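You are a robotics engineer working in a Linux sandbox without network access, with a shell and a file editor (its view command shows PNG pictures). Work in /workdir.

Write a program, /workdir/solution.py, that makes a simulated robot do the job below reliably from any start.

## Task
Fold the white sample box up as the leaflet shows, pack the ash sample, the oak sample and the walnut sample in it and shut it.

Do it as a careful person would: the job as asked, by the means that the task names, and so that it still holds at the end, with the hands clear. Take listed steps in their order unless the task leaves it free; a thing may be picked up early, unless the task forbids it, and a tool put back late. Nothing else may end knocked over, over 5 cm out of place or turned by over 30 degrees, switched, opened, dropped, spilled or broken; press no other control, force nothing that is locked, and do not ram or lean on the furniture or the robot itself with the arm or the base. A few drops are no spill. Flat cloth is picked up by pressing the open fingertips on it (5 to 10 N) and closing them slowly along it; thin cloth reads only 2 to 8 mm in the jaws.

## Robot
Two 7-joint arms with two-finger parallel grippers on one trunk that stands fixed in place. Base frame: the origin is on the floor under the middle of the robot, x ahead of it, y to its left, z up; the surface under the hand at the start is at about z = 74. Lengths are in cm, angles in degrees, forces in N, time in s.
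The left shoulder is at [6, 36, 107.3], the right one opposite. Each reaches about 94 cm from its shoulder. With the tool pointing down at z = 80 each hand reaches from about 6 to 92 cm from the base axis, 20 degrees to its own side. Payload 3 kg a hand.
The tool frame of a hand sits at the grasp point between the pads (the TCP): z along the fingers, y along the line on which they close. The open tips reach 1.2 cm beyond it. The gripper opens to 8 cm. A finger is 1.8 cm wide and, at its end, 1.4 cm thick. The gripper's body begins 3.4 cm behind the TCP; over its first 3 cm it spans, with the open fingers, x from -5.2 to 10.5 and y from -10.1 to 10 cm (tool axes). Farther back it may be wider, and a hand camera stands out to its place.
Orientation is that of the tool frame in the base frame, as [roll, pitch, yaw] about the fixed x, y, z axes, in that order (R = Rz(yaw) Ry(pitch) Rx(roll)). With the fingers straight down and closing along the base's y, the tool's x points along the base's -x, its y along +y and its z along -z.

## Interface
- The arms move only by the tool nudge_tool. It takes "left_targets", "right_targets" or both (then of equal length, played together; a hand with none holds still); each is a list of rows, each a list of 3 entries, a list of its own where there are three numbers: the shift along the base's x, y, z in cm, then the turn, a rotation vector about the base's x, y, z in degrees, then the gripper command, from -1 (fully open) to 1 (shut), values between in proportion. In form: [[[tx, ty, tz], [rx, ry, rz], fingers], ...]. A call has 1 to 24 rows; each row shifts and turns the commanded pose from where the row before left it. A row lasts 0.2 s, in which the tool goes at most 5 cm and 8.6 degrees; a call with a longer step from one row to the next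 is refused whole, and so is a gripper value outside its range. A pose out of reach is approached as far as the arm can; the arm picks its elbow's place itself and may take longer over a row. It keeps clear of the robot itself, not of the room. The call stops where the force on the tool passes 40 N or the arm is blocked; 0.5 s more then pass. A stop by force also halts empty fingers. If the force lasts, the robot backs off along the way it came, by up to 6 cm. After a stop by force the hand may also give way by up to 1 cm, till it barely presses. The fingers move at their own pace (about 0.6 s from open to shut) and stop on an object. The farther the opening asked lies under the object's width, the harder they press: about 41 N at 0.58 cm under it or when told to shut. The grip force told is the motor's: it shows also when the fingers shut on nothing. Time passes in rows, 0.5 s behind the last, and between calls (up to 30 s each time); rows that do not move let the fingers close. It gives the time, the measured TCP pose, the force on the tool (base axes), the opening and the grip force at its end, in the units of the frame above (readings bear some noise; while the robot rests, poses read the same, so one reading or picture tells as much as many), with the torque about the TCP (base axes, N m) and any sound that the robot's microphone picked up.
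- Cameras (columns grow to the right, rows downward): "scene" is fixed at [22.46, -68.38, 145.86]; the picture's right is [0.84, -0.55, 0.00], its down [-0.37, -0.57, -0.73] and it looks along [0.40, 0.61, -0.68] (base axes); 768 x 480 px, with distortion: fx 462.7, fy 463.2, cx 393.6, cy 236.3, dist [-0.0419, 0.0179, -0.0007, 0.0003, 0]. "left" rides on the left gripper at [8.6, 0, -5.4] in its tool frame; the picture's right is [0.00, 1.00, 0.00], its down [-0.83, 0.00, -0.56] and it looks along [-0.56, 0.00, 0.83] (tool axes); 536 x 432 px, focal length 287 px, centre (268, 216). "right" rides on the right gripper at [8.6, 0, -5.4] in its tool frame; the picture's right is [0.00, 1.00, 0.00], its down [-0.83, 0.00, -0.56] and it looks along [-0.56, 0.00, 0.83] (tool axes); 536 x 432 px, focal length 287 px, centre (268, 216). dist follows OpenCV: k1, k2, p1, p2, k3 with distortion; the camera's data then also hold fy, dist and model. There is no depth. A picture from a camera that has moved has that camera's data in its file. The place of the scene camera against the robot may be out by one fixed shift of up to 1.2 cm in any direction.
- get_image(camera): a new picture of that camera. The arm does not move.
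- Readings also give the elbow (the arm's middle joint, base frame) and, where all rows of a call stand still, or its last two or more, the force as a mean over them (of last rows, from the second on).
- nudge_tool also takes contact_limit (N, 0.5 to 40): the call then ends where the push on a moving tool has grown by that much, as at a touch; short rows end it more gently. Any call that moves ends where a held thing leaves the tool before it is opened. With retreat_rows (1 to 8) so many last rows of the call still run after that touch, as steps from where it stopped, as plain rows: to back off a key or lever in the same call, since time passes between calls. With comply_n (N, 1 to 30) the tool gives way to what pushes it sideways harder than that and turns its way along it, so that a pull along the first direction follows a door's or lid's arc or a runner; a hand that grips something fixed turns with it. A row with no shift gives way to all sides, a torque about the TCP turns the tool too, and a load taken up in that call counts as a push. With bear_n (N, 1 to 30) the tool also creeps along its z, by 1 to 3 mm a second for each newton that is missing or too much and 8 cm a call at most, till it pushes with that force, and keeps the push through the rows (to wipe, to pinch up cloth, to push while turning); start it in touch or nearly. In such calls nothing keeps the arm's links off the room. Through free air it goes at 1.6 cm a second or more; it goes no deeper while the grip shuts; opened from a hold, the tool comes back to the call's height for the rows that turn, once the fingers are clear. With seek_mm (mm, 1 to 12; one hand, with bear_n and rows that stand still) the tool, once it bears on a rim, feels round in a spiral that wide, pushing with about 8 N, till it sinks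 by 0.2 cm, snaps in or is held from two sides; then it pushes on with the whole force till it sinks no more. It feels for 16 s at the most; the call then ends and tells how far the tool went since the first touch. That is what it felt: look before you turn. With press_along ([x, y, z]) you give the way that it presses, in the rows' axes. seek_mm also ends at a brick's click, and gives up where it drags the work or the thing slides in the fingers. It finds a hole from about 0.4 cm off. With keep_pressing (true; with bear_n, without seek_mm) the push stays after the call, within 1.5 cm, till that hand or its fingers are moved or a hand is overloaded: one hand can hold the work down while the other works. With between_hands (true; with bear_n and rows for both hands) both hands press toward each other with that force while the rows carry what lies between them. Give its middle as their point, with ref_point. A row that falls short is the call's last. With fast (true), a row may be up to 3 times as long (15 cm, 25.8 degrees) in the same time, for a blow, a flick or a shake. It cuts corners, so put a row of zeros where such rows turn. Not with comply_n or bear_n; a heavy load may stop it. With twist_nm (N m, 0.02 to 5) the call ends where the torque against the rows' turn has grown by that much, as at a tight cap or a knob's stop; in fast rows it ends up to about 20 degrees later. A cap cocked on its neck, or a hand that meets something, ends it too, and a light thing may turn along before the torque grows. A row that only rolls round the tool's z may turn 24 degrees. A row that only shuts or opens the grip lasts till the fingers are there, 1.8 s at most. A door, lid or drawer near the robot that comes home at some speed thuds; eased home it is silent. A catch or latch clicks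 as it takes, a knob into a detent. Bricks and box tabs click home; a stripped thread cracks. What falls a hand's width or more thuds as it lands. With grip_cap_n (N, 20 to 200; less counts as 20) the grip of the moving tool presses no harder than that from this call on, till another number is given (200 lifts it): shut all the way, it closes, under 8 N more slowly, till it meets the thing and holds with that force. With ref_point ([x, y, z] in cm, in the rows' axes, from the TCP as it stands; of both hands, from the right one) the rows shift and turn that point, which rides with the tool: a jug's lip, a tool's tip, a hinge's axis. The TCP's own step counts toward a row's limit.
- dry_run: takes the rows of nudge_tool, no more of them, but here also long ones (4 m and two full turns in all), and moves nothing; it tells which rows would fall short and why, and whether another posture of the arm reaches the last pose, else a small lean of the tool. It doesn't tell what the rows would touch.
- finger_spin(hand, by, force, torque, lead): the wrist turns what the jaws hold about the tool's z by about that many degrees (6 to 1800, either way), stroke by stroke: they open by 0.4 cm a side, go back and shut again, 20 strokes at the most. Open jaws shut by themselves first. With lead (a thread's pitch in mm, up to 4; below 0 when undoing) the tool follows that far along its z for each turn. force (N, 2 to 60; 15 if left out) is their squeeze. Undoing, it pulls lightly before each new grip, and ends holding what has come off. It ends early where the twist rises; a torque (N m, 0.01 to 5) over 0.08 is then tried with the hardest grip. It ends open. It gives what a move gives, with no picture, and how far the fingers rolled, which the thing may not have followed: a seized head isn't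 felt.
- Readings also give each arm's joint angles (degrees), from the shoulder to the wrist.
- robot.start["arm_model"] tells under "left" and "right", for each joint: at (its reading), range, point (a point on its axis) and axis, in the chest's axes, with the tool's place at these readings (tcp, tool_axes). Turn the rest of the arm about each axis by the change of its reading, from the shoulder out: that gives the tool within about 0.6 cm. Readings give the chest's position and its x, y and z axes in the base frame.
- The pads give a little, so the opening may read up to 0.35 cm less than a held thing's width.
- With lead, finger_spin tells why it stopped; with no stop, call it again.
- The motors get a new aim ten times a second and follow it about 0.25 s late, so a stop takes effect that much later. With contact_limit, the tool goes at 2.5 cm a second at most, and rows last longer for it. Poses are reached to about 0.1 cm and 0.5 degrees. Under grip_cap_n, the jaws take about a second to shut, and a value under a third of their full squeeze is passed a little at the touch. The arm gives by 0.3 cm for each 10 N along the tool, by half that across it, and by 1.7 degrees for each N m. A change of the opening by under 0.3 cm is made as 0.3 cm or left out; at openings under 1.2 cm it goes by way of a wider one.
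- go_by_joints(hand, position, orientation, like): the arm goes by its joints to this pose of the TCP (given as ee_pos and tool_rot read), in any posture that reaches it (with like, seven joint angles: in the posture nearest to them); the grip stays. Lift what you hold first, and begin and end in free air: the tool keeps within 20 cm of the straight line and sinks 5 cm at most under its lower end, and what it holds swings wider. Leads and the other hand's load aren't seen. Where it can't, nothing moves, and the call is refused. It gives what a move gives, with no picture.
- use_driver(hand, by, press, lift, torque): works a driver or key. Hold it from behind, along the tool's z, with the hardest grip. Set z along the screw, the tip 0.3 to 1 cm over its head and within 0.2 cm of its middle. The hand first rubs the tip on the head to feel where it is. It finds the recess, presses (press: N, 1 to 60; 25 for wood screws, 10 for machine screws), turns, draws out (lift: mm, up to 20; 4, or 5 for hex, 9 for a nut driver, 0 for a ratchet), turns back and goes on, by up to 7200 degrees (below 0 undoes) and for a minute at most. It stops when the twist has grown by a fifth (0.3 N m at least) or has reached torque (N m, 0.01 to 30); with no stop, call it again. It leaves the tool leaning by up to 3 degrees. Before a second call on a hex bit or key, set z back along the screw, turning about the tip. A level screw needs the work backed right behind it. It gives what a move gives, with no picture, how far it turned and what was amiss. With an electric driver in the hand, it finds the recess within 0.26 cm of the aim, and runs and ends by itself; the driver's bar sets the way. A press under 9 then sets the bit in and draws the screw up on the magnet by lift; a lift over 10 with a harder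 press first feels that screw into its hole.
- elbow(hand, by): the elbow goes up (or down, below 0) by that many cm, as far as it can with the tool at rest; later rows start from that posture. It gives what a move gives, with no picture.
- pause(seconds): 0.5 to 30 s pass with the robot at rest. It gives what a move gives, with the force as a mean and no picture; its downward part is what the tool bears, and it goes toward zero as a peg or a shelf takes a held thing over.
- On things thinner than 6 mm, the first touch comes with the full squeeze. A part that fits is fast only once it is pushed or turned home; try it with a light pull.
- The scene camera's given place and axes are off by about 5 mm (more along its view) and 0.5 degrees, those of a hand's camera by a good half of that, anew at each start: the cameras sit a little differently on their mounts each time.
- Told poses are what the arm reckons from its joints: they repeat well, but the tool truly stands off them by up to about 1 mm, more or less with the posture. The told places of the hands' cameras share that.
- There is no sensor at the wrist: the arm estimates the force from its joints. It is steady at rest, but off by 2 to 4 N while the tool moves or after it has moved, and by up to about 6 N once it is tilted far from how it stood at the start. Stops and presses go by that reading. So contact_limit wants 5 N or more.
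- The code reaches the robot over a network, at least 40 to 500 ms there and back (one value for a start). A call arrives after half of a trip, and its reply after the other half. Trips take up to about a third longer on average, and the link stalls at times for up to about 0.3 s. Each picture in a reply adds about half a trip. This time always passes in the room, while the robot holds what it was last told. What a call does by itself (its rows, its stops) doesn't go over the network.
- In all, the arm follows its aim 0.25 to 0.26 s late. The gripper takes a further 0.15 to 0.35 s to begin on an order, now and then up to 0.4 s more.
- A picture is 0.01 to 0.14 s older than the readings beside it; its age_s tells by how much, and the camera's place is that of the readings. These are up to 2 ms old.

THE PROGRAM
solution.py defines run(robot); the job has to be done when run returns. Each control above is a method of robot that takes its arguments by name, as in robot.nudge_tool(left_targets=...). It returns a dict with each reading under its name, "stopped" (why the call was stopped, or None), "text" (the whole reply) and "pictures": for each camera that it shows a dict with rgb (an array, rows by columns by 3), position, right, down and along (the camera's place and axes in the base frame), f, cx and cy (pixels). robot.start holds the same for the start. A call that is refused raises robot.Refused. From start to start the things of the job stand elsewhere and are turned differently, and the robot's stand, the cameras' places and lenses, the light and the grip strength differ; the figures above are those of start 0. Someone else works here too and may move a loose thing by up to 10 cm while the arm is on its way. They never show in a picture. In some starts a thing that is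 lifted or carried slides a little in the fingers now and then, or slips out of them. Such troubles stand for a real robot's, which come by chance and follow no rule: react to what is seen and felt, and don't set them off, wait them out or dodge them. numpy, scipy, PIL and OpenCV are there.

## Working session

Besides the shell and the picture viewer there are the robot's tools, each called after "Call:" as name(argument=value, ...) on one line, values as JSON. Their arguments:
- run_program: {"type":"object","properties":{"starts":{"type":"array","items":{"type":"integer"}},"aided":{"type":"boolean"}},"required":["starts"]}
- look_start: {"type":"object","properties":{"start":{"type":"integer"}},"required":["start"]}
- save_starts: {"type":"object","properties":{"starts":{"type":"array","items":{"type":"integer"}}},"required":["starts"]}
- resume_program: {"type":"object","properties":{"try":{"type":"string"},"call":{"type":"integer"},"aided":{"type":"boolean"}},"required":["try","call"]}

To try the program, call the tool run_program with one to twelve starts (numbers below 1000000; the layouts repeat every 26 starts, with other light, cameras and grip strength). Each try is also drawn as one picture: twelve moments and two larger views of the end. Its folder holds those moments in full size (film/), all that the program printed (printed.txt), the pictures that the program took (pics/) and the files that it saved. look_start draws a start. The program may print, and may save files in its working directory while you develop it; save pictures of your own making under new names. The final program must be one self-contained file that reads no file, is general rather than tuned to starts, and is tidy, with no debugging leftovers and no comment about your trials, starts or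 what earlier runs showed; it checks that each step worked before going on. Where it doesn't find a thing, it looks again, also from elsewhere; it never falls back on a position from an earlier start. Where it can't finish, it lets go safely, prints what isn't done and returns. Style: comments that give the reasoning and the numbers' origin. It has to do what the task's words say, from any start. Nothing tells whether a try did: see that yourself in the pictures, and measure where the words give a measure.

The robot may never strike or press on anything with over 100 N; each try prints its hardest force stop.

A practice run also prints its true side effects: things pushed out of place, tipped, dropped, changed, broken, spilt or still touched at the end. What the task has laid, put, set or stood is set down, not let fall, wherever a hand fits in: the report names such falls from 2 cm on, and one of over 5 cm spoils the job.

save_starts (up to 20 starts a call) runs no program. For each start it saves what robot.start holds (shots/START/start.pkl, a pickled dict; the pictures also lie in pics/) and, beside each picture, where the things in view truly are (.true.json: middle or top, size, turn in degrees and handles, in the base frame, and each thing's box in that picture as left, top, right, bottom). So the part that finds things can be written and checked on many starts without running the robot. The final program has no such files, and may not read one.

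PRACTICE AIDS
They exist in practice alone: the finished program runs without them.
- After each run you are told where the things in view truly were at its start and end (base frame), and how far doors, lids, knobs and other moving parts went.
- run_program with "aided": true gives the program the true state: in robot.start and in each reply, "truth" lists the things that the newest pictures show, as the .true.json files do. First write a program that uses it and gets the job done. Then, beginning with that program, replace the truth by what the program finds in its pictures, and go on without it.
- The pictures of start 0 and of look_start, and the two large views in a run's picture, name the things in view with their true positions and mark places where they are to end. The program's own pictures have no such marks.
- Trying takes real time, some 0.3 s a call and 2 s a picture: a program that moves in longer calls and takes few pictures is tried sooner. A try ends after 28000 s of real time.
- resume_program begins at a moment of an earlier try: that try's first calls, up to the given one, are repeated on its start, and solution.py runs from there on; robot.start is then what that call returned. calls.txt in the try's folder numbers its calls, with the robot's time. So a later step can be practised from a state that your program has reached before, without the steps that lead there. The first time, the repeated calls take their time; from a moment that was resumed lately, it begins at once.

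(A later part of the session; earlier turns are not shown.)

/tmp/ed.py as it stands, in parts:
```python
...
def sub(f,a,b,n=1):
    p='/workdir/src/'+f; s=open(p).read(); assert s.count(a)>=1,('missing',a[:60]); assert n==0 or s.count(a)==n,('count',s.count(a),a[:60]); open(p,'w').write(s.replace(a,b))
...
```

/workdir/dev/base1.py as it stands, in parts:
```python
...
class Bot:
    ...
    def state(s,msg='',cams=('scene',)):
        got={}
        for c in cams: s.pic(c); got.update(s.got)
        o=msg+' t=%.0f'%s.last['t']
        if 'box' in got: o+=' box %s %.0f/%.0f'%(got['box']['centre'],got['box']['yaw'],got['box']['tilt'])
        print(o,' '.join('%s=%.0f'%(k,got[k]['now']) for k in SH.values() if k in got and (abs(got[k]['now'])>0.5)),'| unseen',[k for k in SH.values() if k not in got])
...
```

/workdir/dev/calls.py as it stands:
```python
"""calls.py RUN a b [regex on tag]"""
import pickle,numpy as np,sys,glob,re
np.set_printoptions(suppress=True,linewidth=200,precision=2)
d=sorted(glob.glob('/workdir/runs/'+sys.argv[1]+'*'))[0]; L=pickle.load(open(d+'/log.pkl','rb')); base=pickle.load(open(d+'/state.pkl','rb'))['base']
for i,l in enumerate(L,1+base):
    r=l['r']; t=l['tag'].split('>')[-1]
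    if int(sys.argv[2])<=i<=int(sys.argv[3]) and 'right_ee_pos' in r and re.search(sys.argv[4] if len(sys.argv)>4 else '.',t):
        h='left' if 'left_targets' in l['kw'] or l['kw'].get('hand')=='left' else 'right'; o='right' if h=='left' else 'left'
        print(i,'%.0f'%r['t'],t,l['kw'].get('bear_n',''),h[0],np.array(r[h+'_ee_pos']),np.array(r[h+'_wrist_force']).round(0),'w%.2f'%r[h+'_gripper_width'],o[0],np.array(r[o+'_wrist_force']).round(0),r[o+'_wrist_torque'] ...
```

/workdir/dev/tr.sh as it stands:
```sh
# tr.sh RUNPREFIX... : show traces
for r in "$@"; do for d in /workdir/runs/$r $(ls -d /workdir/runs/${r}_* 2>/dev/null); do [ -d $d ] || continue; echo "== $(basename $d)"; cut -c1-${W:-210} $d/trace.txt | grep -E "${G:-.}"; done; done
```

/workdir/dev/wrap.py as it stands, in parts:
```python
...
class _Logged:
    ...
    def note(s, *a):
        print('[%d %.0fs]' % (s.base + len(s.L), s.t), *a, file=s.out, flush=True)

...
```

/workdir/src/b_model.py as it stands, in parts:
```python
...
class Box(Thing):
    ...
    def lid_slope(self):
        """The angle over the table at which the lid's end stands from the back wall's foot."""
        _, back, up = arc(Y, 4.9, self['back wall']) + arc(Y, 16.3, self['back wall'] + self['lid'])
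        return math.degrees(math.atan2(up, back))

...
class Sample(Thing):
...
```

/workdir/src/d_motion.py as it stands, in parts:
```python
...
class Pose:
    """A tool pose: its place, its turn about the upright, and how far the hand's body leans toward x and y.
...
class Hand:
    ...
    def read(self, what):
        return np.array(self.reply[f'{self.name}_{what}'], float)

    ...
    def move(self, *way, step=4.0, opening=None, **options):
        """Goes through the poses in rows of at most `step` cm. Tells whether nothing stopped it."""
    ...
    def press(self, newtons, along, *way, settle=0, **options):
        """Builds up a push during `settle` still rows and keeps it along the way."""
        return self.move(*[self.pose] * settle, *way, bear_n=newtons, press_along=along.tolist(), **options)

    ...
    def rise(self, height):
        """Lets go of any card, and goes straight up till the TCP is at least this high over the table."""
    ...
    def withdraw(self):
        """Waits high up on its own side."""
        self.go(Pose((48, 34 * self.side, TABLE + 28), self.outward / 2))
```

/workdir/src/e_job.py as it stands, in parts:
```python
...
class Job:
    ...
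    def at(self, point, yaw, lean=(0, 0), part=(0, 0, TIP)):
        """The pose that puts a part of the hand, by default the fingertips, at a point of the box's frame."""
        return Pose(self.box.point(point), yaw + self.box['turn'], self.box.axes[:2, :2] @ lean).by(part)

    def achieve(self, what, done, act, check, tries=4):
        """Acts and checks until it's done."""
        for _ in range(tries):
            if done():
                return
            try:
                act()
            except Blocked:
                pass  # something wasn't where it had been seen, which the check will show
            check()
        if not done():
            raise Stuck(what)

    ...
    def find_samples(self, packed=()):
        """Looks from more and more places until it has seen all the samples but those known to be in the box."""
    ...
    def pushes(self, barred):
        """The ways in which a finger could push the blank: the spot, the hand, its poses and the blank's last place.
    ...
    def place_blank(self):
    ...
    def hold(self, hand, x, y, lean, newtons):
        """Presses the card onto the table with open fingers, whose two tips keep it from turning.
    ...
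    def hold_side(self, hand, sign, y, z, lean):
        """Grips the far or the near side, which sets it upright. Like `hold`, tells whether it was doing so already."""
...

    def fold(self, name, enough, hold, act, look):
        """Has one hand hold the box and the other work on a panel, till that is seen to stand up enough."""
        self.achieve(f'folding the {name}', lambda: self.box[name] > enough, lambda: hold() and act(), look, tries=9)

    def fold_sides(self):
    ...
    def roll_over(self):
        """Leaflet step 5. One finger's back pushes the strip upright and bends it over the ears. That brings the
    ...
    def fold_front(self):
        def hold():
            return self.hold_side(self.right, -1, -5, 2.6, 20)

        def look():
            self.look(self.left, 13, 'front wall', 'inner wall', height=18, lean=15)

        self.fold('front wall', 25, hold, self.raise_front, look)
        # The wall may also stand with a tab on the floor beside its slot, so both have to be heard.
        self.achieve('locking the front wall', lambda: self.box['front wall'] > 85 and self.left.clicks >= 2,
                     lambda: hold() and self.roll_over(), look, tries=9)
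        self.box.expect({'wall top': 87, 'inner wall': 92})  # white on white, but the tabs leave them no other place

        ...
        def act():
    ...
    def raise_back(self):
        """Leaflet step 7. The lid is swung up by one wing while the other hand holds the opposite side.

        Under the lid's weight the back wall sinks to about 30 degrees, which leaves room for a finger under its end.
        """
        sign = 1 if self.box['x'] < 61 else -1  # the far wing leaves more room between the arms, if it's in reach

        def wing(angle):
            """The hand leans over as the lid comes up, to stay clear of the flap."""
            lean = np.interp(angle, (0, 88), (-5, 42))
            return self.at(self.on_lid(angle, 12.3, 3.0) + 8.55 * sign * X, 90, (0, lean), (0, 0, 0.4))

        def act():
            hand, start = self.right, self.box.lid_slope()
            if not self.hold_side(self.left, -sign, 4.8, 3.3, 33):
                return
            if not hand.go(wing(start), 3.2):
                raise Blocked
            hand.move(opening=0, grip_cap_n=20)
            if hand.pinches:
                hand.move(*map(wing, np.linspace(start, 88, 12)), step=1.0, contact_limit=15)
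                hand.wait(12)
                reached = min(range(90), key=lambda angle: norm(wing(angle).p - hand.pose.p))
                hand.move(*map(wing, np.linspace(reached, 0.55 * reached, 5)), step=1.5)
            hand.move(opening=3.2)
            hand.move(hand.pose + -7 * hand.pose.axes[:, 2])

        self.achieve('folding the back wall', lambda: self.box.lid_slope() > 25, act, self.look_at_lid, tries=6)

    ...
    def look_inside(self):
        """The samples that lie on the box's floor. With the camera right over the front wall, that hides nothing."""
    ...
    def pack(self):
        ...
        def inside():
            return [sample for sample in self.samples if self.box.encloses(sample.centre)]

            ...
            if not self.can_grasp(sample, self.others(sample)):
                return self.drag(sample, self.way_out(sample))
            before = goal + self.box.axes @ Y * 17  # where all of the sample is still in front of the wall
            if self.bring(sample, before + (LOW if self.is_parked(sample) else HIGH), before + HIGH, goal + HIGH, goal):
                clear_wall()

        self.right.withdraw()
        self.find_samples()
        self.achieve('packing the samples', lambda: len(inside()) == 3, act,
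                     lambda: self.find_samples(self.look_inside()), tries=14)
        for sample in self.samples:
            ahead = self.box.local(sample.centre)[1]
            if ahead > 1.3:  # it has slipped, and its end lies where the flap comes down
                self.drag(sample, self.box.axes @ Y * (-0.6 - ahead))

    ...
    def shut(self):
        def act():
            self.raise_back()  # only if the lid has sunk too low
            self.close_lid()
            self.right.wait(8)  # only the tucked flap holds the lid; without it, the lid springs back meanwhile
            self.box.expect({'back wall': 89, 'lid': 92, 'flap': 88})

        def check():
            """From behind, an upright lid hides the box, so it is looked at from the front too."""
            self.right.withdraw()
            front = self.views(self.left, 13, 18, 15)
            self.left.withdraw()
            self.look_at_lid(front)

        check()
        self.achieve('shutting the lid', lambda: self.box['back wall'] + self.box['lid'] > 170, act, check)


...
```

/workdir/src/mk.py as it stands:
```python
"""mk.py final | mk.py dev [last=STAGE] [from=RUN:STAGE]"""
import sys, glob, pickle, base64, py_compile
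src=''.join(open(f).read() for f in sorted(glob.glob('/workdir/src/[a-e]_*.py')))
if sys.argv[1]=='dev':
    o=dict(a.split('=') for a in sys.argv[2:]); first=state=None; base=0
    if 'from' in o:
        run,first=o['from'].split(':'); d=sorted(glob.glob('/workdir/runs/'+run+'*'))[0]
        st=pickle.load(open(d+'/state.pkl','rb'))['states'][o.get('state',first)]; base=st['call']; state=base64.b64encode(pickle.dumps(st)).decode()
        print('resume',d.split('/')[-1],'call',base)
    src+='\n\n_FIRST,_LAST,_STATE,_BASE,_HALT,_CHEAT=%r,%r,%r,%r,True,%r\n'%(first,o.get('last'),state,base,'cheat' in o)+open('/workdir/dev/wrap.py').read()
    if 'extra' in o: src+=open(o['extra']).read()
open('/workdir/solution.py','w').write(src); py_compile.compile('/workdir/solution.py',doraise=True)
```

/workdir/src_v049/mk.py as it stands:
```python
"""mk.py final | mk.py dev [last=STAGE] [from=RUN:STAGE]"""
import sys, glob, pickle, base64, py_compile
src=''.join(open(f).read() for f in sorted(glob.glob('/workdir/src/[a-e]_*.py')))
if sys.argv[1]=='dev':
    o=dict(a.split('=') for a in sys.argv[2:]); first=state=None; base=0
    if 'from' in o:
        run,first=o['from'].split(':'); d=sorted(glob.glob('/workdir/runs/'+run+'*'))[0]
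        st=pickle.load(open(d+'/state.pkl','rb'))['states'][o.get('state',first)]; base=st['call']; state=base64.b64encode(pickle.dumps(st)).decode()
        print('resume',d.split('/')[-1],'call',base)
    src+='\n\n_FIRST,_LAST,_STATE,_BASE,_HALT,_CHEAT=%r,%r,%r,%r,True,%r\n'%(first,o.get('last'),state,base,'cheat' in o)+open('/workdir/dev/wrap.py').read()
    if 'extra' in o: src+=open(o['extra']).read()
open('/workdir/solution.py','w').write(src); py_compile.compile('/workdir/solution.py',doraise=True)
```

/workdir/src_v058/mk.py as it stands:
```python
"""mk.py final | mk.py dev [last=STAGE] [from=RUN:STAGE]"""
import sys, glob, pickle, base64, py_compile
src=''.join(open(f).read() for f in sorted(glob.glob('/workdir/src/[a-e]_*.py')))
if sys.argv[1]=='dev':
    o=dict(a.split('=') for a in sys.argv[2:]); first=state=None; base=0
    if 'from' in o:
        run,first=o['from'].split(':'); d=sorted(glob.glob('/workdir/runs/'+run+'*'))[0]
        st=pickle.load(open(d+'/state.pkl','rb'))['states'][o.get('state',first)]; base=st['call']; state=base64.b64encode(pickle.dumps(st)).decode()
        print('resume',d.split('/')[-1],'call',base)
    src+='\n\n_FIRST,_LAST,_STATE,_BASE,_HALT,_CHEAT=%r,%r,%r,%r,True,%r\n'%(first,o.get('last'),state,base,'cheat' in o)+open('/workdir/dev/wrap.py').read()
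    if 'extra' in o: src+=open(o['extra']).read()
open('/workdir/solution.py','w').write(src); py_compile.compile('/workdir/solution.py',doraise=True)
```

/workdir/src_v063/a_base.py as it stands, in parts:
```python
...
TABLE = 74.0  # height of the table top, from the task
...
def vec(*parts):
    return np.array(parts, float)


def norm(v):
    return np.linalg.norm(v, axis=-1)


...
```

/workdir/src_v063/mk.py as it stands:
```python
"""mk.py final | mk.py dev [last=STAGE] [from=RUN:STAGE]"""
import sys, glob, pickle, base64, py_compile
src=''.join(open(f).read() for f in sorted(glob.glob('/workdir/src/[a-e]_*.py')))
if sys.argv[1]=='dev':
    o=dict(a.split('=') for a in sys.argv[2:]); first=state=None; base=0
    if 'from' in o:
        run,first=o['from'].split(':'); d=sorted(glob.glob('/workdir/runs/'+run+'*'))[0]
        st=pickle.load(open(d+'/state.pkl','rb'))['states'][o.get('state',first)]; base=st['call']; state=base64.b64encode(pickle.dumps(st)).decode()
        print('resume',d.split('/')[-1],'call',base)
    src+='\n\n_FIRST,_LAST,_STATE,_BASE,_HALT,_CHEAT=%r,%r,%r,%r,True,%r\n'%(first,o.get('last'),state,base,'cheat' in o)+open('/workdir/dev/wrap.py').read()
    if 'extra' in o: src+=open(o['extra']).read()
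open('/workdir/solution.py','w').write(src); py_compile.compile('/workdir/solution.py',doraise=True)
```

```bash
cd /workdir && rm -rf src_v067 && cp -r src src_v067 && python3 - <<'E'
exec(open('dev/ed.py').read())
sub('e_job.py','''    def fold(self, name, enough, hold, act, look):
        """Has one hand hold the box and the other work on a panel, till that is seen to stand up enough."""
        self.achieve(f'folding the {name}', lambda: self.box[name] > enough, lambda: hold() and act(), look, tries=9)
''','''    def draw_back(self):
        """Draws a box that has been moved away back to where both hands can work on it. Tells whether it had to.

        The fingertips press on the lid, which follows them by about 0.7 of their way.
        """
        way = vec(self.work_x, self.work_y, TABLE) - self.box.centre
        if norm(way) < 5:
            return False
        self.left.withdraw()
        self.hold(self.right, 0, -19, 10, 10)
        self.right.press(10, -Z, self.right.pose + way, step=0.6)
        self.right.rise(13)
        self.box.state[:2] += 0.7 * way[:2]
        return True

    def fold(self, name, enough, hold, act, look):
        """Has one hand hold the box and the other work on a panel, till that is seen to stand up enough."""
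        self.achieve(f'folding the {name}', lambda: self.box[name] > enough,
                     lambda: self.draw_back() or hold() and act(), look, tries=9)
''')
E
cat > dev/x_move.py <<'E'

_WAY = vec(WAYX, WAYY, 0)
_real_first = getattr(Job, _FIRST)
def _moved(self):
    global _FIRST
    name = _FIRST
    st = pickle.loads(base64.b64decode(_STATE))
    self.box = Box(*st['box']); self.edge = st['edge']; self.work_x, self.work_y = st['work']; self.obstacles = spatial.KDTree(st['obstacles'])
    self.samples = [Sample(*x) for x in st['samples']]
    for h in (self.left, self.right):
        h.mount[:], p, h.opening = st[h.name]; h.pose = Pose(*p)
    _R.states['x'] = None
    self.left.withdraw()
    if name in ('pack', 'shut'):
        self.right.withdraw(); self.hold_side(self.left, -1, 4.8, 3.3, 33); self.left.move(self.left.pose + _WAY, step=0.7); self.left.withdraw()
    else:
        self.hold(self.right, 0, -19, 10, 10); self.right.press(10, -Z, self.right.pose + _WAY, step=0.6); self.right.withdraw()
    _R.note('MOVED', _WAY)
    _real_first(self)
_moved.__name__ = _FIRST
setattr(Job, _FIRST, _moved)
E
sed 's/WAYX, WAYY/8, -9/' dev/x_move.py > /tmp/xm.py; python3 src/mk.py dev from=067_start42:fold_ears last=fold_front extra=/tmp/xm.py
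```

```text
resume 067_start42 call 232
```

Call:
resume_program(try="067_start42", call=232, aided=true)

```text
start 42: the program ran to its end; ended at 844 s after 173 calls; force stops 0; side effects: none; picture: runs/068_start42/film.png
truly, at the start (base frame, cm): white sample box middle [62.7, -13.7, 74.1], turned 168.0 degrees; ash sample middle [56.4, 14.8, 74.8], turned 132.0 degrees; white sample box inside top [62.7, -13.9, 74.3], turned 168.0 degrees; oak sample middle [74.1, 15.2, 74.8], turned -23.0 degrees; walnut sample middle [75.0, 28.7, 74.8], turned 157.0 degrees; white sample box right side middle [51.4, -11.3, 74.1], turned to 0.0 degrees (shut 90.0, open 0.0); white sample box right back ear middle [49.1, -22.2, 74.1], turned to 0.0 degrees (shut 90.0, open 0.0); white sample box back wall middle [60.4, -24.6, 74.1], turned to -0.0 degrees (shut 90.0, open 0.0); white sample box right front ear middle [53.7, -0.3, 74.1], turned to -0.0 degrees (shut 90.0, open 0.0); white sample box right lid wing middle [47.8, -33.1, 74.1], turned to 0.0 degrees (shut 90.0, open 0.0); white sample box front wall middle [65.0, -2.8, 74.1], turned to -0.0 degrees (shut 90.0, open 0.0); white sample box lid middle [58.2, -35.0, 74.1], turned to 0.0 degrees (shut 90.0, open 0.0); white sample box wall top middle [65.6, -0.1, 74.1], turned to -0.0 degrees (shut 90.0, open 0.0); white sample box left side middle [74.1, -16.1, 74.1], turned to 0.0 degrees (shut 90.0, open 0.0); white sample box left back ear middle [71.8, -27.0, 74.1], turned to 0.0 degrees (shut 90.0, open 0.0); white sample box inner wall middle [66.2, 2.6, 74.1], turned to -0.0 degrees (shut 90.0, open 0.0)
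truly, at the end (base frame, cm): white sample box middle [62.8, -4.3, 74.1], turned -179.0 degrees; ash sample middle [55.1, 26.5, 74.8], turned 90.0 degrees; white sample box inside top [62.8, -4.5, 74.3], turned -179.0 degrees; oak sample middle [73.2, 26.6, 74.8], turned -90.0 degrees; walnut sample middle [64.2, 26.6, 74.8], turned 90.0 degrees; white sample box right back ear middle [56.5, -13.0, 76.6], turned to 84.6 degrees (shut 90.0, open 0.0); white sample box right side middle [53.6, -4.4, 76.6], turned to 89.3 degrees (shut 90.0, open 0.0); white sample box wall top middle [62.7, 4.0, 79.1], turned to 89.7 degrees (shut 90.0, open 0.0); white sample box back wall middle [62.9, -15.4, 74.1], turned to 0.0 degrees (shut 90.0, open 0.0); white sample box right front ear middle [56.5, 4.0, 76.6], turned to 89.6 degrees (shut 90.0, open 0.0); white sample box front wall middle [62.7, 4.4, 76.6], turned to 89.4 degrees (shut 90.0, open 0.0); white sample box inner wall middle [62.7, 3.7, 76.6], turned to 89.5 degrees (shut 90.0, open 0.0); white sample box left back ear middle [69.3, -12.7, 76.6], turned to 86.4 degrees (shut 90.0, open 0.0); white sample box right lid wing middle [52.4, -26.5, 74.2], turned to 0.2 degrees (shut 90.0, open 0.0); white sample box left side middle [72.0, -4.2, 76.6], turned to 89.2 degrees (shut 90.0, open 0.0); white sample box lid middle [63.0, -26.0, 74.1], turned to -0.0 degrees (shut 90.0, open 0.0)
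truly, parts that move: white sample box right side turns from 90 (shut) to 0 (open) degrees: 0 at the start, 0 to 140.5 on the way, 89.3 at the end; white sample box right back ear turns from 90 (shut) to 0 (open) degrees: 0 at the start, -9.4 to 147.6 on the way, 84.6 at the end; white sample box back wall turns from 90 (shut) to 0 (open) degrees: -0 at the start, -2.1 to 0.4 on the way, 0 at the end; white sample box right front ear turns from 90 (shut) to 0 (open) degrees: -0 at the start, -9.1 to 147.7 on the way, 89.6 at the end; white sample box right lid wing turns from 90 (shut) to 0 (open) degrees: 0 at the start, 0 to 0.2 on the way, 0.2 at the end; white sample box front wall turns from 90 (shut) to 0 (open) degrees: -0 at the start, -0 to 90.6 on the way, 89.4 at the end; white sample box lid turns from 90 (shut) to 0 (open) degrees: 0 at the start, 0 to 0.1 on the way, -0 at the end; white sample box wall top turns from 90 (shut) to 0 (open) degrees: -0 at the start, -0.3 to 89.7 on the way, 89.7 at the end
```

```bash
cd /workdir && W=190 sh dev/tr.sh 068
```

```text
== 068_start42
[247 474s] MOVED [ 8. -9.  0.]
[247 474s] ## fold_ears
[258 494s] fit FAIL ag 0.04 [60.4 -2.8  1.1] err [-5.09  6.45 -1.13] FS=81/82(0.09) FBE=0/-1(0.00)  cpu 15.2
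[263 515s] fit ok ag 0.99 [65.6 -9.2  2.7] err [0.12 0.1  0.47] FS=81/82(1.00) FBE=-1/-1(1.00)  cpu 12.7
[282 560s] fit ok ag 0.99 [62.5 -4.1  0.5] err [0.09 0.1  0.14] FS=80/81(1.00) FBE=-1/-1(1.00)  cpu 1.7
[292 579s] fit ok ag 0.98 [62.5 -4.1  0.5] err [0.11 0.08 0.18] FS=80/81(0.96) FBE=-1/-1(1.00)  cpu 1.7
[304 612s] fit ok ag 0.99 [62.5 -4.1  0.3] err [ 0.13  0.07 -0.02] FS=75/75(1.00) FBE=86/87(1.00)  cpu 1.8
[316 646s] fit ok ag 0.97 [62.6 -4.1  0.5] err [0.2  0.07 0.14] NS=76/76(1.00) NBE=85/86(0.89)  cpu 1.8
[329 668s] fit ok ag 0.99 [62.5 -4.   0.4] err [0.05 0.19 0.05] FS=75/75(1.00) FFE=-0/-1(1.00)  cpu 2.0
[341 700s] fit ok ag 0.99 [62.6 -4.   0.4] err [0.07 0.21 0.07] FS=78/78(1.00) FFE=87/86(1.00)  cpu 1.7
[353 732s] fit ok ag 1.00 [62.6 -4.   0.5] err [0.09 0.23 0.05] NS=77(1.00) NFE=86/86(1.00)  cpu 1.7
[353 732s] ## fold_front
[363 748s] fit ok ag 0.94 [62.8 -4.   0.6] err [0.12 0.22 0.11] FW=3/0(1.00) IW=-0/0(1.00) ~WT=-5/-0  cpu 1.6
[378 787s] fit ok ag 0.91 [62.8 -3.9  0.6] err [0.1  0.18 0.15] FW=45/42(1.00) IW=0/1(0.94)  cpu 1.6
[393 823s]   ! fold_front>roll_over:1372 heard: click, click
[405 844s] fit ok ag 0.98 [62.9 -4.   0.7] err [0.12 0.32 0.09] FW=90/89(1.00) IW=73/90(0.00) ~WT=73/90  cpu 1.6
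[405 844s] ## end
```

```bash
cd /workdir && sed 's/WAYX, WAYY/7, -7/' dev/x_move.py > /tmp/xm.py; python3 src/mk.py dev from=067_start42:pack extra=/tmp/xm.py
```

```text
resume 067_start42 call 476
```

Call:
resume_program(try="067_start42", call=476, aided=true)

```text
start 42: the program ran to its end; ended at 1820 s after 471 calls; force stops 0; side effects: none; picture: runs/069_start42/film.png
truly, at the start (base frame, cm): white sample box middle [62.7, -13.7, 74.1], turned 168.0 degrees; ash sample middle [56.4, 14.8, 74.8], turned 132.0 degrees; white sample box inside top [62.7, -13.9, 74.3], turned 168.0 degrees; oak sample middle [74.1, 15.2, 74.8], turned -23.0 degrees; walnut sample middle [75.0, 28.7, 74.8], turned 157.0 degrees; white sample box right side middle [51.4, -11.3, 74.1], turned to 0.0 degrees (shut 90.0, open 0.0); white sample box right back ear middle [49.1, -22.2, 74.1], turned to 0.0 degrees (shut 90.0, open 0.0); white sample box back wall middle [60.4, -24.6, 74.1], turned to -0.0 degrees (shut 90.0, open 0.0); white sample box right front ear middle [53.7, -0.3, 74.1], turned to -0.0 degrees (shut 90.0, open 0.0); white sample box right lid wing middle [47.8, -33.1, 74.1], turned to 0.0 degrees (shut 90.0, open 0.0); white sample box front wall middle [65.0, -2.8, 74.1], turned to -0.0 degrees (shut 90.0, open 0.0); white sample box lid middle [58.2, -35.0, 74.1], turned to 0.0 degrees (shut 90.0, open 0.0); white sample box wall top middle [65.6, -0.1, 74.1], turned to -0.0 degrees (shut 90.0, open 0.0); white sample box left side middle [74.1, -16.1, 74.1], turned to 0.0 degrees (shut 90.0, open 0.0); white sample box left back ear middle [71.8, -27.0, 74.1], turned to 0.0 degrees (shut 90.0, open 0.0); white sample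 box inner wall middle [66.2, 2.6, 74.1], turned to -0.0 degrees (shut 90.0, open 0.0)
truly, at the end (base frame, cm): white sample box middle [68.0, -10.3, 74.1], turned -179.0 degrees; ash sample middle [53.5, 26.3, 74.8], turned 91.0 degrees; white sample box inside top [68.0, -10.5, 74.3], turned -179.0 degrees; oak sample middle [73.2, 26.6, 74.8], turned -90.0 degrees; walnut sample middle [64.2, 26.6, 74.8], turned 90.0 degrees; white sample box right lid wing middle [59.5, -29.1, 83.3], turned to 90.0 degrees (shut 90.0, open 0.0); white sample box lid flap middle [68.3, -36.3, 88.1], turned to 61.5 degrees (shut 90.0, open 0.0); white sample box lid middle [68.2, -29.8, 81.5], turned to -0.4 degrees (shut 90.0, open 0.0); white sample box right back ear middle [61.7, -19.0, 76.6], turned to 85.3 degrees (shut 90.0, open 0.0); white sample box left lid wing middle [77.0, -28.9, 83.3], turned to 87.9 degrees (shut 90.0, open 0.0); white sample box back wall middle [68.1, -21.0, 75.6], turned to 34.7 degrees (shut 90.0, open 0.0); white sample box right side middle [58.9, -10.5, 76.6], turned to 89.9 degrees (shut 90.0, open 0.0); white sample box left back ear middle [74.5, -18.7, 76.6], turned to 88.3 degrees (shut 90.0, open 0.0); white sample box wall top middle [67.9, -2.0, 79.1], turned to 90.0 degrees (shut 90.0, open 0.0)
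truly, parts that move: white sample box right side turns from 90 (shut) to 0 (open) degrees: 0 at the start, 0 to 90.1 on the way, 89.9 at the end; white sample box right back ear turns from 90 (shut) to 0 (open) degrees: 0 at the start, -0.6 to 146.5 on the way, 85.3 at the end; white sample box back wall turns from 90 (shut) to 0 (open) degrees: -0 at the start, -2.4 to 35 on the way, 34.7 at the end; white sample box right front ear turns from 90 (shut) to 0 (open) degrees: -0 at the start, -0.7 to 148.4 on the way, 89.6 at the end; white sample box right lid wing turns from 90 (shut) to 0 (open) degrees: 0 at the start, 0 to 154.6 on the way, 90 at the end; white sample box front wall turns from 90 (shut) to 0 (open) degrees: -0 at the start, -0 to 90.6 on the way, 89.4 at the end; white sample box lid turns from 90 (shut) to 0 (open) degrees: 0 at the start, -0.4 to 7.8 on the way, -0.4 at the end; white sample box wall top turns from 90 (shut) to 0 (open) degrees: -0 at the start, -0.2 to 94.2 on the way, 90 at the end
Gave up at: packing the samples. Not done: pack, shut
```

```bash
cd /workdir && W=190 sh dev/tr.sh 069
```

```text
== 069_start42
[491 1041s] MOVED [ 7. -7.  0.]
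[491 1041s] ## pack
[496 1047s] samples [55.3 26.7 90. ] fit 1.00 a err [0.2 0.2 0. ]; [64.4 26.7 90.4] fit 1.00 w err [0.2 0.1 0.4]; [73.3 26.7 90.3] fit 1.00 o err [0.1 0.1 0.3] cpu 1.2
[499 1052s] samples [55.1 26.7 90. ] fit 1.00 a err [-0.   0.2  0. ] cpu 0.1
[507 1067s]   ! pack>act>bring>set_down:1086 stopped in row 2 (left hand): changed by as much as was asked; the commanded pose now lies on the row's line, as far along as the tool got
[520 1087s] fit ok ag 0.99 [ 68.  -10.1   0.7] err [ 0.02  0.22 -0.15]  cpu 5.6
[522 1094s] samples  cpu 0.5
[524 1096s] samples  cpu 0.5
[528 1103s] samples [55.2 26.6 90.2] fit 1.00 a err [0.3 0.1 0.2]; [64.4 26.7 90.4] fit 1.00 w err [0.2 0.1 0.4]; [73.3 26.7 90.1] fit 0.97 o err [0.1 0.1 0.1] cpu 1.3
[531 1108s] samples [54.9 26.6 90.2] fit 1.00 a err [-0.   0.1  0.2] cpu 0.1
[539 1125s]   ! pack>act>bring>set_down:1086 left hand out of reach, approached as far as the arm can: row 4 (row 4: the arm is stretched; short by 1.0 cm and 0.0 degrees)
[552 1148s] fit ok ag 0.97 [ 68.1 -10.1   0.7] err [ 0.1   0.23 -0.09]  cpu 0.6
[554 1150s] samples  cpu 0.6
[556 1153s] samples  cpu 0.6
[560 1160s] samples [55.  26.6 90.3] fit 1.00 a err [0.2 0.1 0.3]; [64.4 26.7 90.6] fit 1.00 w err [0.2 0.1 0.6]; [73.3 26.7 90. ] fit 1.00 o err [ 0.1  0.1 -0. ] cpu 1.4
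[563 1167s] samples [54.8 26.6 90.3] fit 1.00 a err [-0.   0.1  0.3] cpu 0.1
[571 1183s]   ! pack>act>bring>set_down:1086 left hand out of reach, approached as far as the arm can: row 3 (row 3: the arm is stretched; short by 1.0 cm and 0.0 degrees)
[584 1204s] fit ok ag 0.99 [ 68.1 -10.1   0.8] err [ 0.09  0.24 -0.04]  cpu 0.6
[586 1206s] samples  cpu 0.5
[588 1208s] samples  cpu 0.5
[592 1215s] samples [54.9 26.6 90.6] fit 1.00 a err [0.2 0.1 0.6]; [64.4 26.7 90.5] fit 1.00 w err [0.2 0.1 0.5]; [73.3 26.8 89.9] fit 1.00 o err [ 0.1  0.2 -0.1] cpu 1.2
[595 1221s] samples [54.7 26.6 90.6] fit 1.00 a err [-0.   0.1  0.6] cpu 0.1
[603 1237s]   ! pack>act>bring>set_down:1086 left hand out of reach, approached as far as the arm can: row 1 (row 1: the arm is stretched; short by 1.0 cm and 0.0 degrees)
[616 1258s] fit ok ag 0.96 [ 68.1 -10.1   0.7] err [ 0.06  0.23 -0.08]  cpu 0.5
[618 1260s] samples  cpu 0.5
[620 1263s] samples  cpu 0.5
[624 1270s] samples [54.8 26.6 90.9] fit 1.00 a err [ 0.2  0.2 -0.1]; [64.4 26.7 90.7] fit 1.00 w err [0.2 0.1 0.7]; [73.4 26.8 89.9] fit 1.00 o err [ 0.2  0.2 -0.1] cpu 1.2
[627 1276s] samples [54.6 26.6 90.8] fit 1.00 a err [-0.   0.2 -0.2] cpu 0.1
[635 1292s]   ! pack>act>bring>set_down:1086 left hand out of reach, approached as far as the arm can: row 3 (row 3: the arm is stretched; short by 1.1 cm and 0.0 degrees)
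[648 1313s] fit ok ag 0.99 [ 68.1 -10.1   0.8] err [ 0.1   0.25 -0.02]  cpu 0.5
[650 1315s] samples  cpu 0.5
[652 1317s] samples  cpu 0.3
[656 1324s] samples [54.6 26.5 90.7] fit 1.00 a err [ 0.2  0.1 -0.3]; [64.4 26.7 90.8] fit 1.00 w err [0.2 0.1 0.8]; [73.4 26.7 90. ] fit 1.00 o err [0.2 0.1 0. ] cpu 1.0
[659 1329s] samples [54.4 26.6 90.6] fit 1.00 a err [-0.   0.2 -0.4] cpu 0.1
[667 1345s]   ! pack>act>bring>set_down:1086 left hand out of reach, approached as far as the arm can: row 3 (row 3: the arm is stretched; short by 1.0 cm and 0.0 degrees)
[680 1367s] fit ok ag 0.98 [ 68.1 -10.1   0.7] err [ 0.08  0.23 -0.06]  cpu 0.4
[682 1369s] samples  cpu 0.4
[684 1370s] samples  cpu 0.3
[688 1377s] samples [54.6 26.4 90.6] fit 1.00 a err [0.2 0.1 0.6]; [64.4 26.7 90.6] fit 1.00 w err [0.2 0.1 0.6]; [73.4 26.7 90.1] fit 1.00 o err [0.2 0.1 0.1] cpu 1.1
[691 1383s] samples [54.4 26.4 90.5] fit 1.00 a err [-0.   0.1  0.5] cpu 0.1
[699 1399s]   ! pack>act>bring>set_down:1086 left hand out of reach, approached as far as the arm can: row 5 (row 5: the arm is stretched; short by 1.0 cm and 0.0 degrees)
[712 1421s] fit ok ag 1.00 [ 68.1 -10.1   0.7] err [ 0.06  0.24 -0.07]  cpu 0.4
[714 1423s] samples  cpu 0.4
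[716 1424s] samples  cpu 0.4
[720 1431s] samples [54.4 26.4 90.5] fit 1.00 a err [0.2 0.1 0.5]; [64.4 26.7 90.5] fit 1.00 w err [0.2 0.1 0.5]; [73.3 26.7 90.2] fit 1.00 o err [0.1 0.1 0.2] cpu 1.0
[723 1436s] samples [54.2 26.4 90.5] fit 1.00 a err [-0.   0.1  0.5] cpu 0.1
[731 1453s]   ! pack>act>bring>set_down:1086 left hand out of reach, approached as far as the arm can: row 5 (row 5: the arm is stretched; short by 1.0 cm and 0.0 degrees)
[744 1475s] fit ok ag 0.97 [ 68.1 -10.    0.8] err [ 0.06  0.27 -0.03]  cpu 0.5
[746 1477s] samples  cpu 0.4
[748 1479s] samples  cpu 0.4
[752 1485s] samples [54.3 26.4 90.6] fit 1.00 a err [ 0.2  0.1 -0.4]; [64.4 26.7 90.5] fit 1.00 w err [0.2 0.1 0.5]; [73.3 26.7 89.9] fit 1.00 o err [ 0.1  0.1 -0.1] cpu 1.1
[755 1491s] samples [54.  26.4 90.6] fit 1.00 a err [-0.1  0.1 -0.4] cpu 0.1
[763 1506s]   ! pack>act>bring>set_down:1086 left hand out of reach, approached as far as the arm can: row 1 (row 1: the arm is stretched; short by 1.0 cm and 0.0 degrees)
[776 1528s] fit ok ag 0.99 [ 68.1 -10.    0.8] err [ 0.08  0.26 -0.01]  cpu 0.5
[778 1530s] samples  cpu 0.4
[780 1531s] samples  cpu 0.4
[784 1538s] samples [54.  26.5 90.7] fit 1.00 a err [0.2 0.1 0.7]; [64.4 26.7 90.8] fit 1.00 w err [0.2 0.1 0.8]; [73.3 26.7 89.9] fit 1.00 o err [ 0.1  0.1 -0.1] cpu 1.2
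[787 1543s] samples [53.8 26.5 90.6] fit 1.00 a err [-0.   0.1  0.6] cpu 0.1
[795 1562s]   ! pack>act>bring>set_down:1086 left hand out of reach, approached as far as the arm can: row 5 (row 5: the arm is stretched; short by 1.1 cm and 0.0 degrees)
[808 1584s] fit ok ag 0.99 [ 68.1 -10.    0.8] err [ 0.05  0.25 -0.04]  cpu 0.6
[810 1586s] samples  cpu 0.5
[812 1588s] samples  cpu 0.5
[816 1595s] samples [54.  26.4 90.9] fit 1.00 a err [ 0.2  0.1 -0.1]; [64.4 26.7 90.5] fit 1.00 w err [0.2 0.1 0.5]; [73.3 26.7 90.1] fit 1.00 o err [0.1 0.1 0.1] cpu 1.1
[819 1600s] samples [53.7 26.4 90.9] fit 1.00 a err [-0.1  0.1 -0.1] cpu 0.1
[827 1617s]   ! pack>act>bring>set_down:1086 left hand out of reach, approached as far as the arm can: row 3 (row 3: the arm is stretched; short by 1.0 cm and 0.0 degrees)
[840 1639s] fit ok ag 0.97 [ 68.1 -10.1   0.7] err [ 0.09  0.22 -0.09]  cpu 0.6
[842 1641s] samples  cpu 0.5
[844 1643s] samples  cpu 0.5
[848 1650s] samples [64.4 26.7 90.5] fit 1.00 w err [0.2 0.1 0.5]; [53.9 26.4 91.1] fit 1.00 a err [0.2 0.1 0.1]; [73.3 26.7 90. ] fit 1.00 o err [0.1 0.1 0. ] cpu 1.1
[851 1655s] samples [53.6 26.5 91. ] fit 1.00 a err [-0.1  0.2 -0. ] cpu 0.1
[859 1671s]   ! pack>act>bring>set_down:1086 left hand out of reach, approached as far as the arm can: row 3 (row 3: the arm is stretched; short by 1.0 cm and 0.0 degrees)
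[872 1692s] fit ok ag 0.96 [ 68.1 -10.1   0.7] err [ 0.08  0.24 -0.08]  cpu 0.5
[874 1694s] samples  cpu 0.4
[876 1696s] samples  cpu 0.5
[880 1705s] samples [53.8 26.4 90.9] fit 1.00 a err [ 0.2  0.1 -0.1]; [64.4 26.7 90.4] fit 1.00 w err [0.2 0.1 0.4]; [73.3 26.7 89.9] fit 1.00 o err [ 0.1  0.1 -0.1] cpu 1.1
[883 1711s] samples [53.6 26.5 90.9] fit 1.00 a err [-0.   0.2 -0.1] cpu 0.1
[891 1727s]   ! pack>act>bring>set_down:1086 left hand out of reach, approached as far as the arm can: row 4 (row 4: the arm is stretched; short by 1.0 cm and 0.0 degrees)
[904 1749s] fit ok ag 0.98 [ 68.1 -10.1   0.8] err [ 0.09  0.24 -0.05]  cpu 0.5
[906 1751s] samples  cpu 0.5
[908 1753s] samples  cpu 0.5
[912 1759s] samples [64.4 26.7 90.8] fit 1.00 w err [0.2 0.1 0.8]; [53.8 26.5 91.2] fit 1.00 a err [0.2 0.1 0.2]; [73.3 26.7 90. ] fit 1.00 o err [ 0.1  0.1 -0. ] cpu 1.2
[915 1765s] samples [53.6 26.5 91.1] fit 1.00 a err [-0.   0.1  0.1] cpu 0.1
[923 1781s]   ! pack>act>bring>set_down:1086 left hand out of reach, approached as far as the arm can: row 3 (row 3: the arm is stretched; short by 1.0 cm and 0.0 degrees)
[936 1803s] fit ok ag 0.98 [ 68.1 -10.1   0.7] err [ 0.06  0.22 -0.08]  cpu 0.6
[938 1805s] samples  cpu 0.6
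[940 1807s] samples  cpu 0.5
[944 1814s] samples [53.7 26.4 91.2] fit 1.00 a err [0.2 0.1 0.2]; [64.4 26.7 90.5] fit 1.00 w err [0.2 0.1 0.5]; [73.3 26.8 90. ] fit 1.00 o err [0.1 0.2 0. ] cpu 1.3
[947 1820s] ## end
```

```bash
cd /workdir && cp src_v067/e_job.py src/e_job.py && python3 - <<'E'
exec(open('dev/ed.py').read())
sub('e_job.py','''    def fold(self, name, enough, hold, act, look):
        """Has one hand hold the box and the other work on a panel, till that is seen to stand up enough."""
        self.achieve(f'folding the {name}', lambda: self.box[name] > enough, lambda: hold() and act(), look, tries=9)
''','''    def fetch_back(self):
        """Brings the box back to its working place: by its near side if that stands up, otherwise by pushes."""
        self.left.withdraw()
        if self.box['near side'] < 70:
            return self.place_blank()
        self.right.withdraw()
        self.hold_side(self.left, -1, 1, 3.3, 0)
        if self.left.pinches:
            self.box.state[:3] = self.work_x, self.work_y, 0
            self.left.move(self.at((-9.15, 1, 3.3), self.left.outward), step=0.7, contact_limit=10)
        self.left.withdraw()

    def work(self, what, done, act, check, tries):
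        """Like `achieve`, but a box that has been moved by over 5 cm is fetched back first, to keep it in reach."""
        def attempt():
            if norm(self.box.state[:2] - (self.work_x, self.work_y)) > 5:
                self.fetch_back()
            else:
                act()

        self.achieve(what, done, attempt, check, tries)

    def fold(self, name, enough, hold, act, look):
        """Has one hand hold the box and the other work on a panel, till that is seen to stand up enough."""
        self.work(f'folding the {name}', lambda: self.box[name] > enough, lambda: hold() and act(), look, tries=9)
''')
sub('e_job.py','''        self.achieve('locking the front wall', lambda: self.box['front wall'] > 85 and self.left.clicks >= 2,
                     lambda: hold() and self.roll_over(), look, tries=9)''','''        self.work('locking the front wall', lambda: self.box['front wall'] > 85 and self.left.clicks >= 2,
                  lambda: hold() and self.roll_over(), look, tries=9)''')
sub('e_job.py',"self.achieve('folding the back wall', lambda: self.box.lid_slope() > 25, act, self.look_at_lid, tries=6)","self.work('folding the back wall', lambda: self.box.lid_slope() > 25, act, self.look_at_lid, tries=7)")
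sub('e_job.py','''        self.achieve('packing the samples', lambda: len(inside()) == 3, act,
                     lambda: self.find_samples(self.look_inside()), tries=14)''','''        self.work('packing the samples', lambda: len(inside()) == 3, act,
                  lambda: self.find_samples(self.look_inside()), tries=14)''')
sub('e_job.py',"self.achieve('shutting the lid', lambda: self.box['back wall'] + self.box['lid'] > 170, act, check)","self.work('shutting the lid', lambda: self.box['back wall'] + self.box['lid'] > 170, act, check, tries=5)")
sub('e_job.py',"def achieve(self, what, done, act, check, tries=4):","def achieve(self, what, done, act, check, tries):")
E
grep -n "achieve" src/e_job.py; python3 src/mk.py dev from=067_start42:pack extra=/tmp/xm.py
```

```text
127:    def achieve(self, what, done, act, check, tries):
363:        self.achieve('making room', lambda: not in_the_way(), move_one, self.find_samples, tries=12)
437:        self.achieve('moving the blank within reach', placed, lambda: self.push_blank(tried), self.overlook, tries=18)
478:        """Like `achieve`, but a box that has been moved by over 5 cm is fetched back first, to keep it in reach."""
485:        self.achieve(what, done, attempt, check, tries)
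resume 067_start42 call 476
```

Call:
resume_program(try="067_start42", call=476, aided=true)

```text
start 42: the program ran to its end; ended at 1587 s after 330 calls; force stops 0; side effects: none; picture: runs/070_start42/film.png
truly, at the start (base frame, cm): white sample box middle [62.7, -13.7, 74.1], turned 168.0 degrees; ash sample middle [56.4, 14.8, 74.8], turned 132.0 degrees; white sample box inside top [62.7, -13.9, 74.3], turned 168.0 degrees; oak sample middle [74.1, 15.2, 74.8], turned -23.0 degrees; walnut sample middle [75.0, 28.7, 74.8], turned 157.0 degrees; white sample box right side middle [51.4, -11.3, 74.1], turned to 0.0 degrees (shut 90.0, open 0.0); white sample box right back ear middle [49.1, -22.2, 74.1], turned to 0.0 degrees (shut 90.0, open 0.0); white sample box back wall middle [60.4, -24.6, 74.1], turned to -0.0 degrees (shut 90.0, open 0.0); white sample box right front ear middle [53.7, -0.3, 74.1], turned to -0.0 degrees (shut 90.0, open 0.0); white sample box right lid wing middle [47.8, -33.1, 74.1], turned to 0.0 degrees (shut 90.0, open 0.0); white sample box front wall middle [65.0, -2.8, 74.1], turned to -0.0 degrees (shut 90.0, open 0.0); white sample box lid middle [58.2, -35.0, 74.1], turned to 0.0 degrees (shut 90.0, open 0.0); white sample box wall top middle [65.6, -0.1, 74.1], turned to -0.0 degrees (shut 90.0, open 0.0); white sample box left side middle [74.1, -16.1, 74.1], turned to 0.0 degrees (shut 90.0, open 0.0); white sample box left back ear middle [71.8, -27.0, 74.1], turned to 0.0 degrees (shut 90.0, open 0.0); white sample box inner wall middle [66.2, 2.6, 74.1], turned to -0.0 degrees (shut 90.0, open 0.0)
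truly, at the end (base frame, cm): white sample box back wall middle [60.0, -10.9, 76.6], turned to 87.5 degrees (shut 90.0, open 0.0); white sample box wall top middle [60.0, 6.2, 79.1], turned to 89.3 degrees (shut 90.0, open 0.0); white sample box front wall middle [60.0, 6.5, 76.6], turned to 89.4 degrees (shut 90.0, open 0.0); white sample box inner wall middle [60.0, 5.8, 76.6], turned to 89.8 degrees (shut 90.0, open 0.0); white sample box right lid wing middle [51.3, -2.6, 76.8], turned to 89.9 degrees (shut 90.0, open 0.0); white sample box lid middle [60.0, -2.9, 78.7], turned to 94.5 degrees (shut 90.0, open 0.0); white sample box right side middle [50.8, -2.1, 76.6], turned to 89.6 degrees (shut 90.0, open 0.0)
truly, parts that move: white sample box right side turns from 90 (shut) to 0 (open) degrees: 0 at the start, 0 to 89.6 on the way, 89.6 at the end; white sample box right back ear turns from 90 (shut) to 0 (open) degrees: 0 at the start, 0 to 90 on the way, 89.4 at the end; white sample box back wall turns from 90 (shut) to 0 (open) degrees: -0 at the start, -0 to 90.5 on the way, 87.5 at the end; white sample box right front ear turns from 90 (shut) to 0 (open) degrees: -0 at the start, -0 to 89.6 on the way, 89.6 at the end; white sample box right lid wing turns from 90 (shut) to 0 (open) degrees: 0 at the start, 0 to 90 on the way, 89.9 at the end; white sample box front wall turns from 90 (shut) to 0 (open) degrees: -0 at the start, -0 to 89.4 on the way, 89.4 at the end; white sample box lid turns from 90 (shut) to 0 (open) degrees: 0 at the start, -0.6 to 94.5 on the way, 94.5 at the end; white sample box wall top turns from 90 (shut) to 0 (open) degrees: -0 at the start, -0 to 90.2 on the way, 89.3 at the end
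The box is folded, packed and shut.
```

```bash
cd /workdir && G='fit |!|MOVED|##|REF' W=150 sh dev/tr.sh 070 | grep -v samples
```

```text
== 070_start42
[491 1042s] MOVED [ 7. -7.  0.]
[491 1042s] ## pack
[507 1068s]   ! pack>work>attempt>act>bring>set_down:1086 stopped in row 3 (left hand): changed by as much as was asked; the commanded pose now lies o
[520 1090s] fit ok ag 1.00 [ 68.  -10.1   1.1] err [0.02 0.32 0.1 ]  cpu 5.1
[545 1140s] fit ok ag 1.00 [60.  -2.8  0.1] err [0.07 0.26 0.13]  cpu 0.6
[573 1185s] fit ok ag 0.99 [60.  -2.8  0.1] err [0.07 0.27 0.05]  cpu 0.6
[589 1211s]   ! pack>work>attempt>act>bring>carry:1081 stopped in row 5 (left hand): the held thing left the tool; the commanded pose is now the measu
[596 1218s] fit ok ag 0.99 [59.9 -2.8  0.1] err [0.05 0.26 0.09]  cpu 0.5
[617 1252s] fit ok ag 0.97 [60.  -2.8  0.1] err [0.07 0.27 0.11]  cpu 0.5
[638 1285s] fit ok ag 0.96 [60.  -2.9  0.1] err [0.08 0.24 0.05]  cpu 0.5
[659 1317s] fit ok ag 0.99 [60.  -2.8  0.2] err [0.09 0.26 0.18]  cpu 0.5
[687 1358s] fit ok ag 0.96 [59.9 -2.9  0.1] err [0.04 0.25 0.06]  cpu 0.6
[707 1388s] fit ok ag 0.99 [60.  -2.8  0.1] err [0.08 0.27 0.15]  cpu 0.6
[735 1430s] fit ok ag 0.99 [60.  -2.8  0.1] err [0.07 0.25 0.11]  cpu 0.6
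[743 1440s] ## shut
[758 1461s] fit ok ag 0.90 [60.  -2.9  0.1] err [0.12 0.21 0.2 ] BW=34/35(0.95) LID=1/-1(0.00)  cpu 4.4
[758 1461s] ## raise_back
[803 1577s] fit ok ag 0.93 [60.1 -2.   0. ] err [0.07 0.14 0.04] BW=84/88(0.80) LID=96/94(0.95) ~NBE=84/89  cpu 4.5
[806 1587s] ## end
```

```bash
cd /workdir && W=210 sh dev/tr.sh 070 | sed -n '/^\[573/,/## shut/p' | grep -v 'fit ok' | sed 's/ cpu.*//; s/fit 1.00 //g'; python3 dev/calls.py 070 586 594 | cut -c1-130
```

```text
[575 1187s] samples [63.7 -3.5 90. ] a err [ 0.1  0.1 -0. ]
[577 1189s] samples [63.7 -3.5 90.1] a err [0.1 0.1 0.1]
[581 1195s] samples [64.4 26.7 90.4] w err [0.2 0.1 0.4]; [64.  -3.7 90.2] a err [ 0.4 -0.1  0.2]; [73.3 26.7 89.8] fit 0.97 o err [ 0.1  0.1 -0.2]
[584 1201s] samples [73.1 26.8 90. ] o err [-0.1  0.2  0. ]
[589 1211s]   ! pack>work>attempt>act>bring>carry:1081 stopped in row 5 (left hand): the held thing left the tool; the commanded pose is now the measured one
[598 1220s] samples [63.7 -3.5 90.1] a err [0.1 0.1 0.1]
[600 1222s] samples [63.7 -3.5 90.1] a err [0.1 0.1 0.1]
[604 1228s] samples [64.4 26.7 90.4] w err [0.2 0.1 0.4]; [68.7 23.3 90.7] fit 0.87 o err [ 0.1  0.1 -0.3]
[619 1254s] samples [63.7 -3.5 90.2] a err [0.1 0.1 0.2]
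[621 1256s] samples [63.7 -3.5 90. ] a err [0.1 0.1 0. ]
[625 1262s] samples [58.8 26.8 91.1] w err [0.2 0.1 0.1]; [62.8 23.4 90.9] fit 0.90 o err [ 0.2  0.1 -0.1]
[640 1287s] samples [63.7 -3.5 90.1] a err [0.1 0.1 0.1]
[642 1288s] samples [63.7 -3.5 90.1] a err [0.1 0.1 0.1]
[646 1294s] samples [64.  -3.7 90.4] a err [ 0.4 -0.1  0.4]; [55.7 26.8 89.5] w err [ 0.2  0.1 -0.5]; [62.4 23.4 90.7] fit 0.97 o err [ 0.2  0.2 -0.3]
[661 1319s] samples [63.7 -3.5 90.4] a err [0.1 0.1 0.4]
[663 1321s] samples [63.7 -3.5 90.1] a err [0.1 0.1 0.1]
[667 1326s] samples [55.5 26.8 88.8] w err [0.2 0.2 0.8]; [59.5 18.3 90.7] fit 0.93 o err [ 0.2  0.1 -0.3]
[670 1332s] samples [59.3 18.3 90.6] o err [-0.   0.1 -0.4]
[689 1360s] samples [56.3 -3.4 90.1] o err [0.  0.1 0.1]; [63.7 -3.5 90.2] a err [0.1 0.1 0.2]
[691 1362s] samples [56.3 -3.4 89.9] o err [-0.   0.1 -0.1]; [63.7 -3.5 90.1] a err [0.1 0.1 0.1]
[695 1368s] samples [55.4 26.8 87.7] w err [ 0.2  0.1 -0.3]
[709 1391s] samples [54.2 -3.4 90.7] o err [0.1 0.1 0.7]; [65.7 -3.5 90.1] a err [0.1 0.1 0.1]
[711 1392s] samples [54.2 -3.4 90.5] o err [0.1 0.1 0.5]; [65.7 -3.5 90.1] a err [0.1 0.1 0.1]
[715 1398s] samples [66.1 -3.7 90.5] a err [ 0.5 -0.1  0.5]; [55.4 26.8 87.6] w err [ 0.2  0.1 -0.4]
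[718 1404s] samples [55.2 26.8 87.9] w err [-0.   0.1 -0.1]
[737 1432s] samples [54.1 -3.4 90.5] o err [-0.   0.1  0.5]; [60.  -3.4 90.4] w err [0.1 0.1 0.4]; [66.1 -3.5 89.4] a err [0.1 0.1 0.4]
[739 1434s] samples [54.1 -3.4 90.3] o err [0.  0.1 0.3]; [59.9 -3.4 90.2] w err [0.  0.1 0.2]; [66.1 -3.6 89.4] a err [0.1 0.  0.4]
[743 1440s] samples [66.4 -3.7 89.5] a err [ 0.4 -0.1  0.5]; [56.3 -0.3 -1.5] fit 0.82 o err [ 2.2  3.2 88.5]
[743 1440s] ## shut
586 1206 pick:1068  l [73.16 26.74 75.65] [ 0.  1. -1.] w5.61 r [2. 3. 1.] -0.02 
587 1208 pick:1069  l [73.17 26.75 75.66] [ 0.  1. -1.] w3.95 r [2. 3. 0.] -0.02 
588 1209 carry:1081  l [73.14 26.79 78.77] [ 1. -0.  0.] w3.95 r [2. 3. 0.] 0.08 
589 1211 carry:1081  l [64.57 20.09 78.78] [1. 1. 2.] w0.00 r [2. 2. 1.] 0.04 STOP
590 1212 rise:759  l [64.56 20.11 84.94] [1. 0. 1.] w0.00 r [1. 2. 2.] 0.04 
591 1213 rise:759  l [64.52 20.1  90.2 ] [-1. -0. -2.] w0.00 r [0. 2. 2.] -0.13 
592 1215 swing:770  l [66.97  7.13 92.2 ] [2. 2. 1.] w0.00 r [0. 1. 2.] 0.0 
593 1216 go:783  l [66.95  3.16 90.18] [0. 1. 1.] w7.98 r [1. 2. 3.] -0.07 
```

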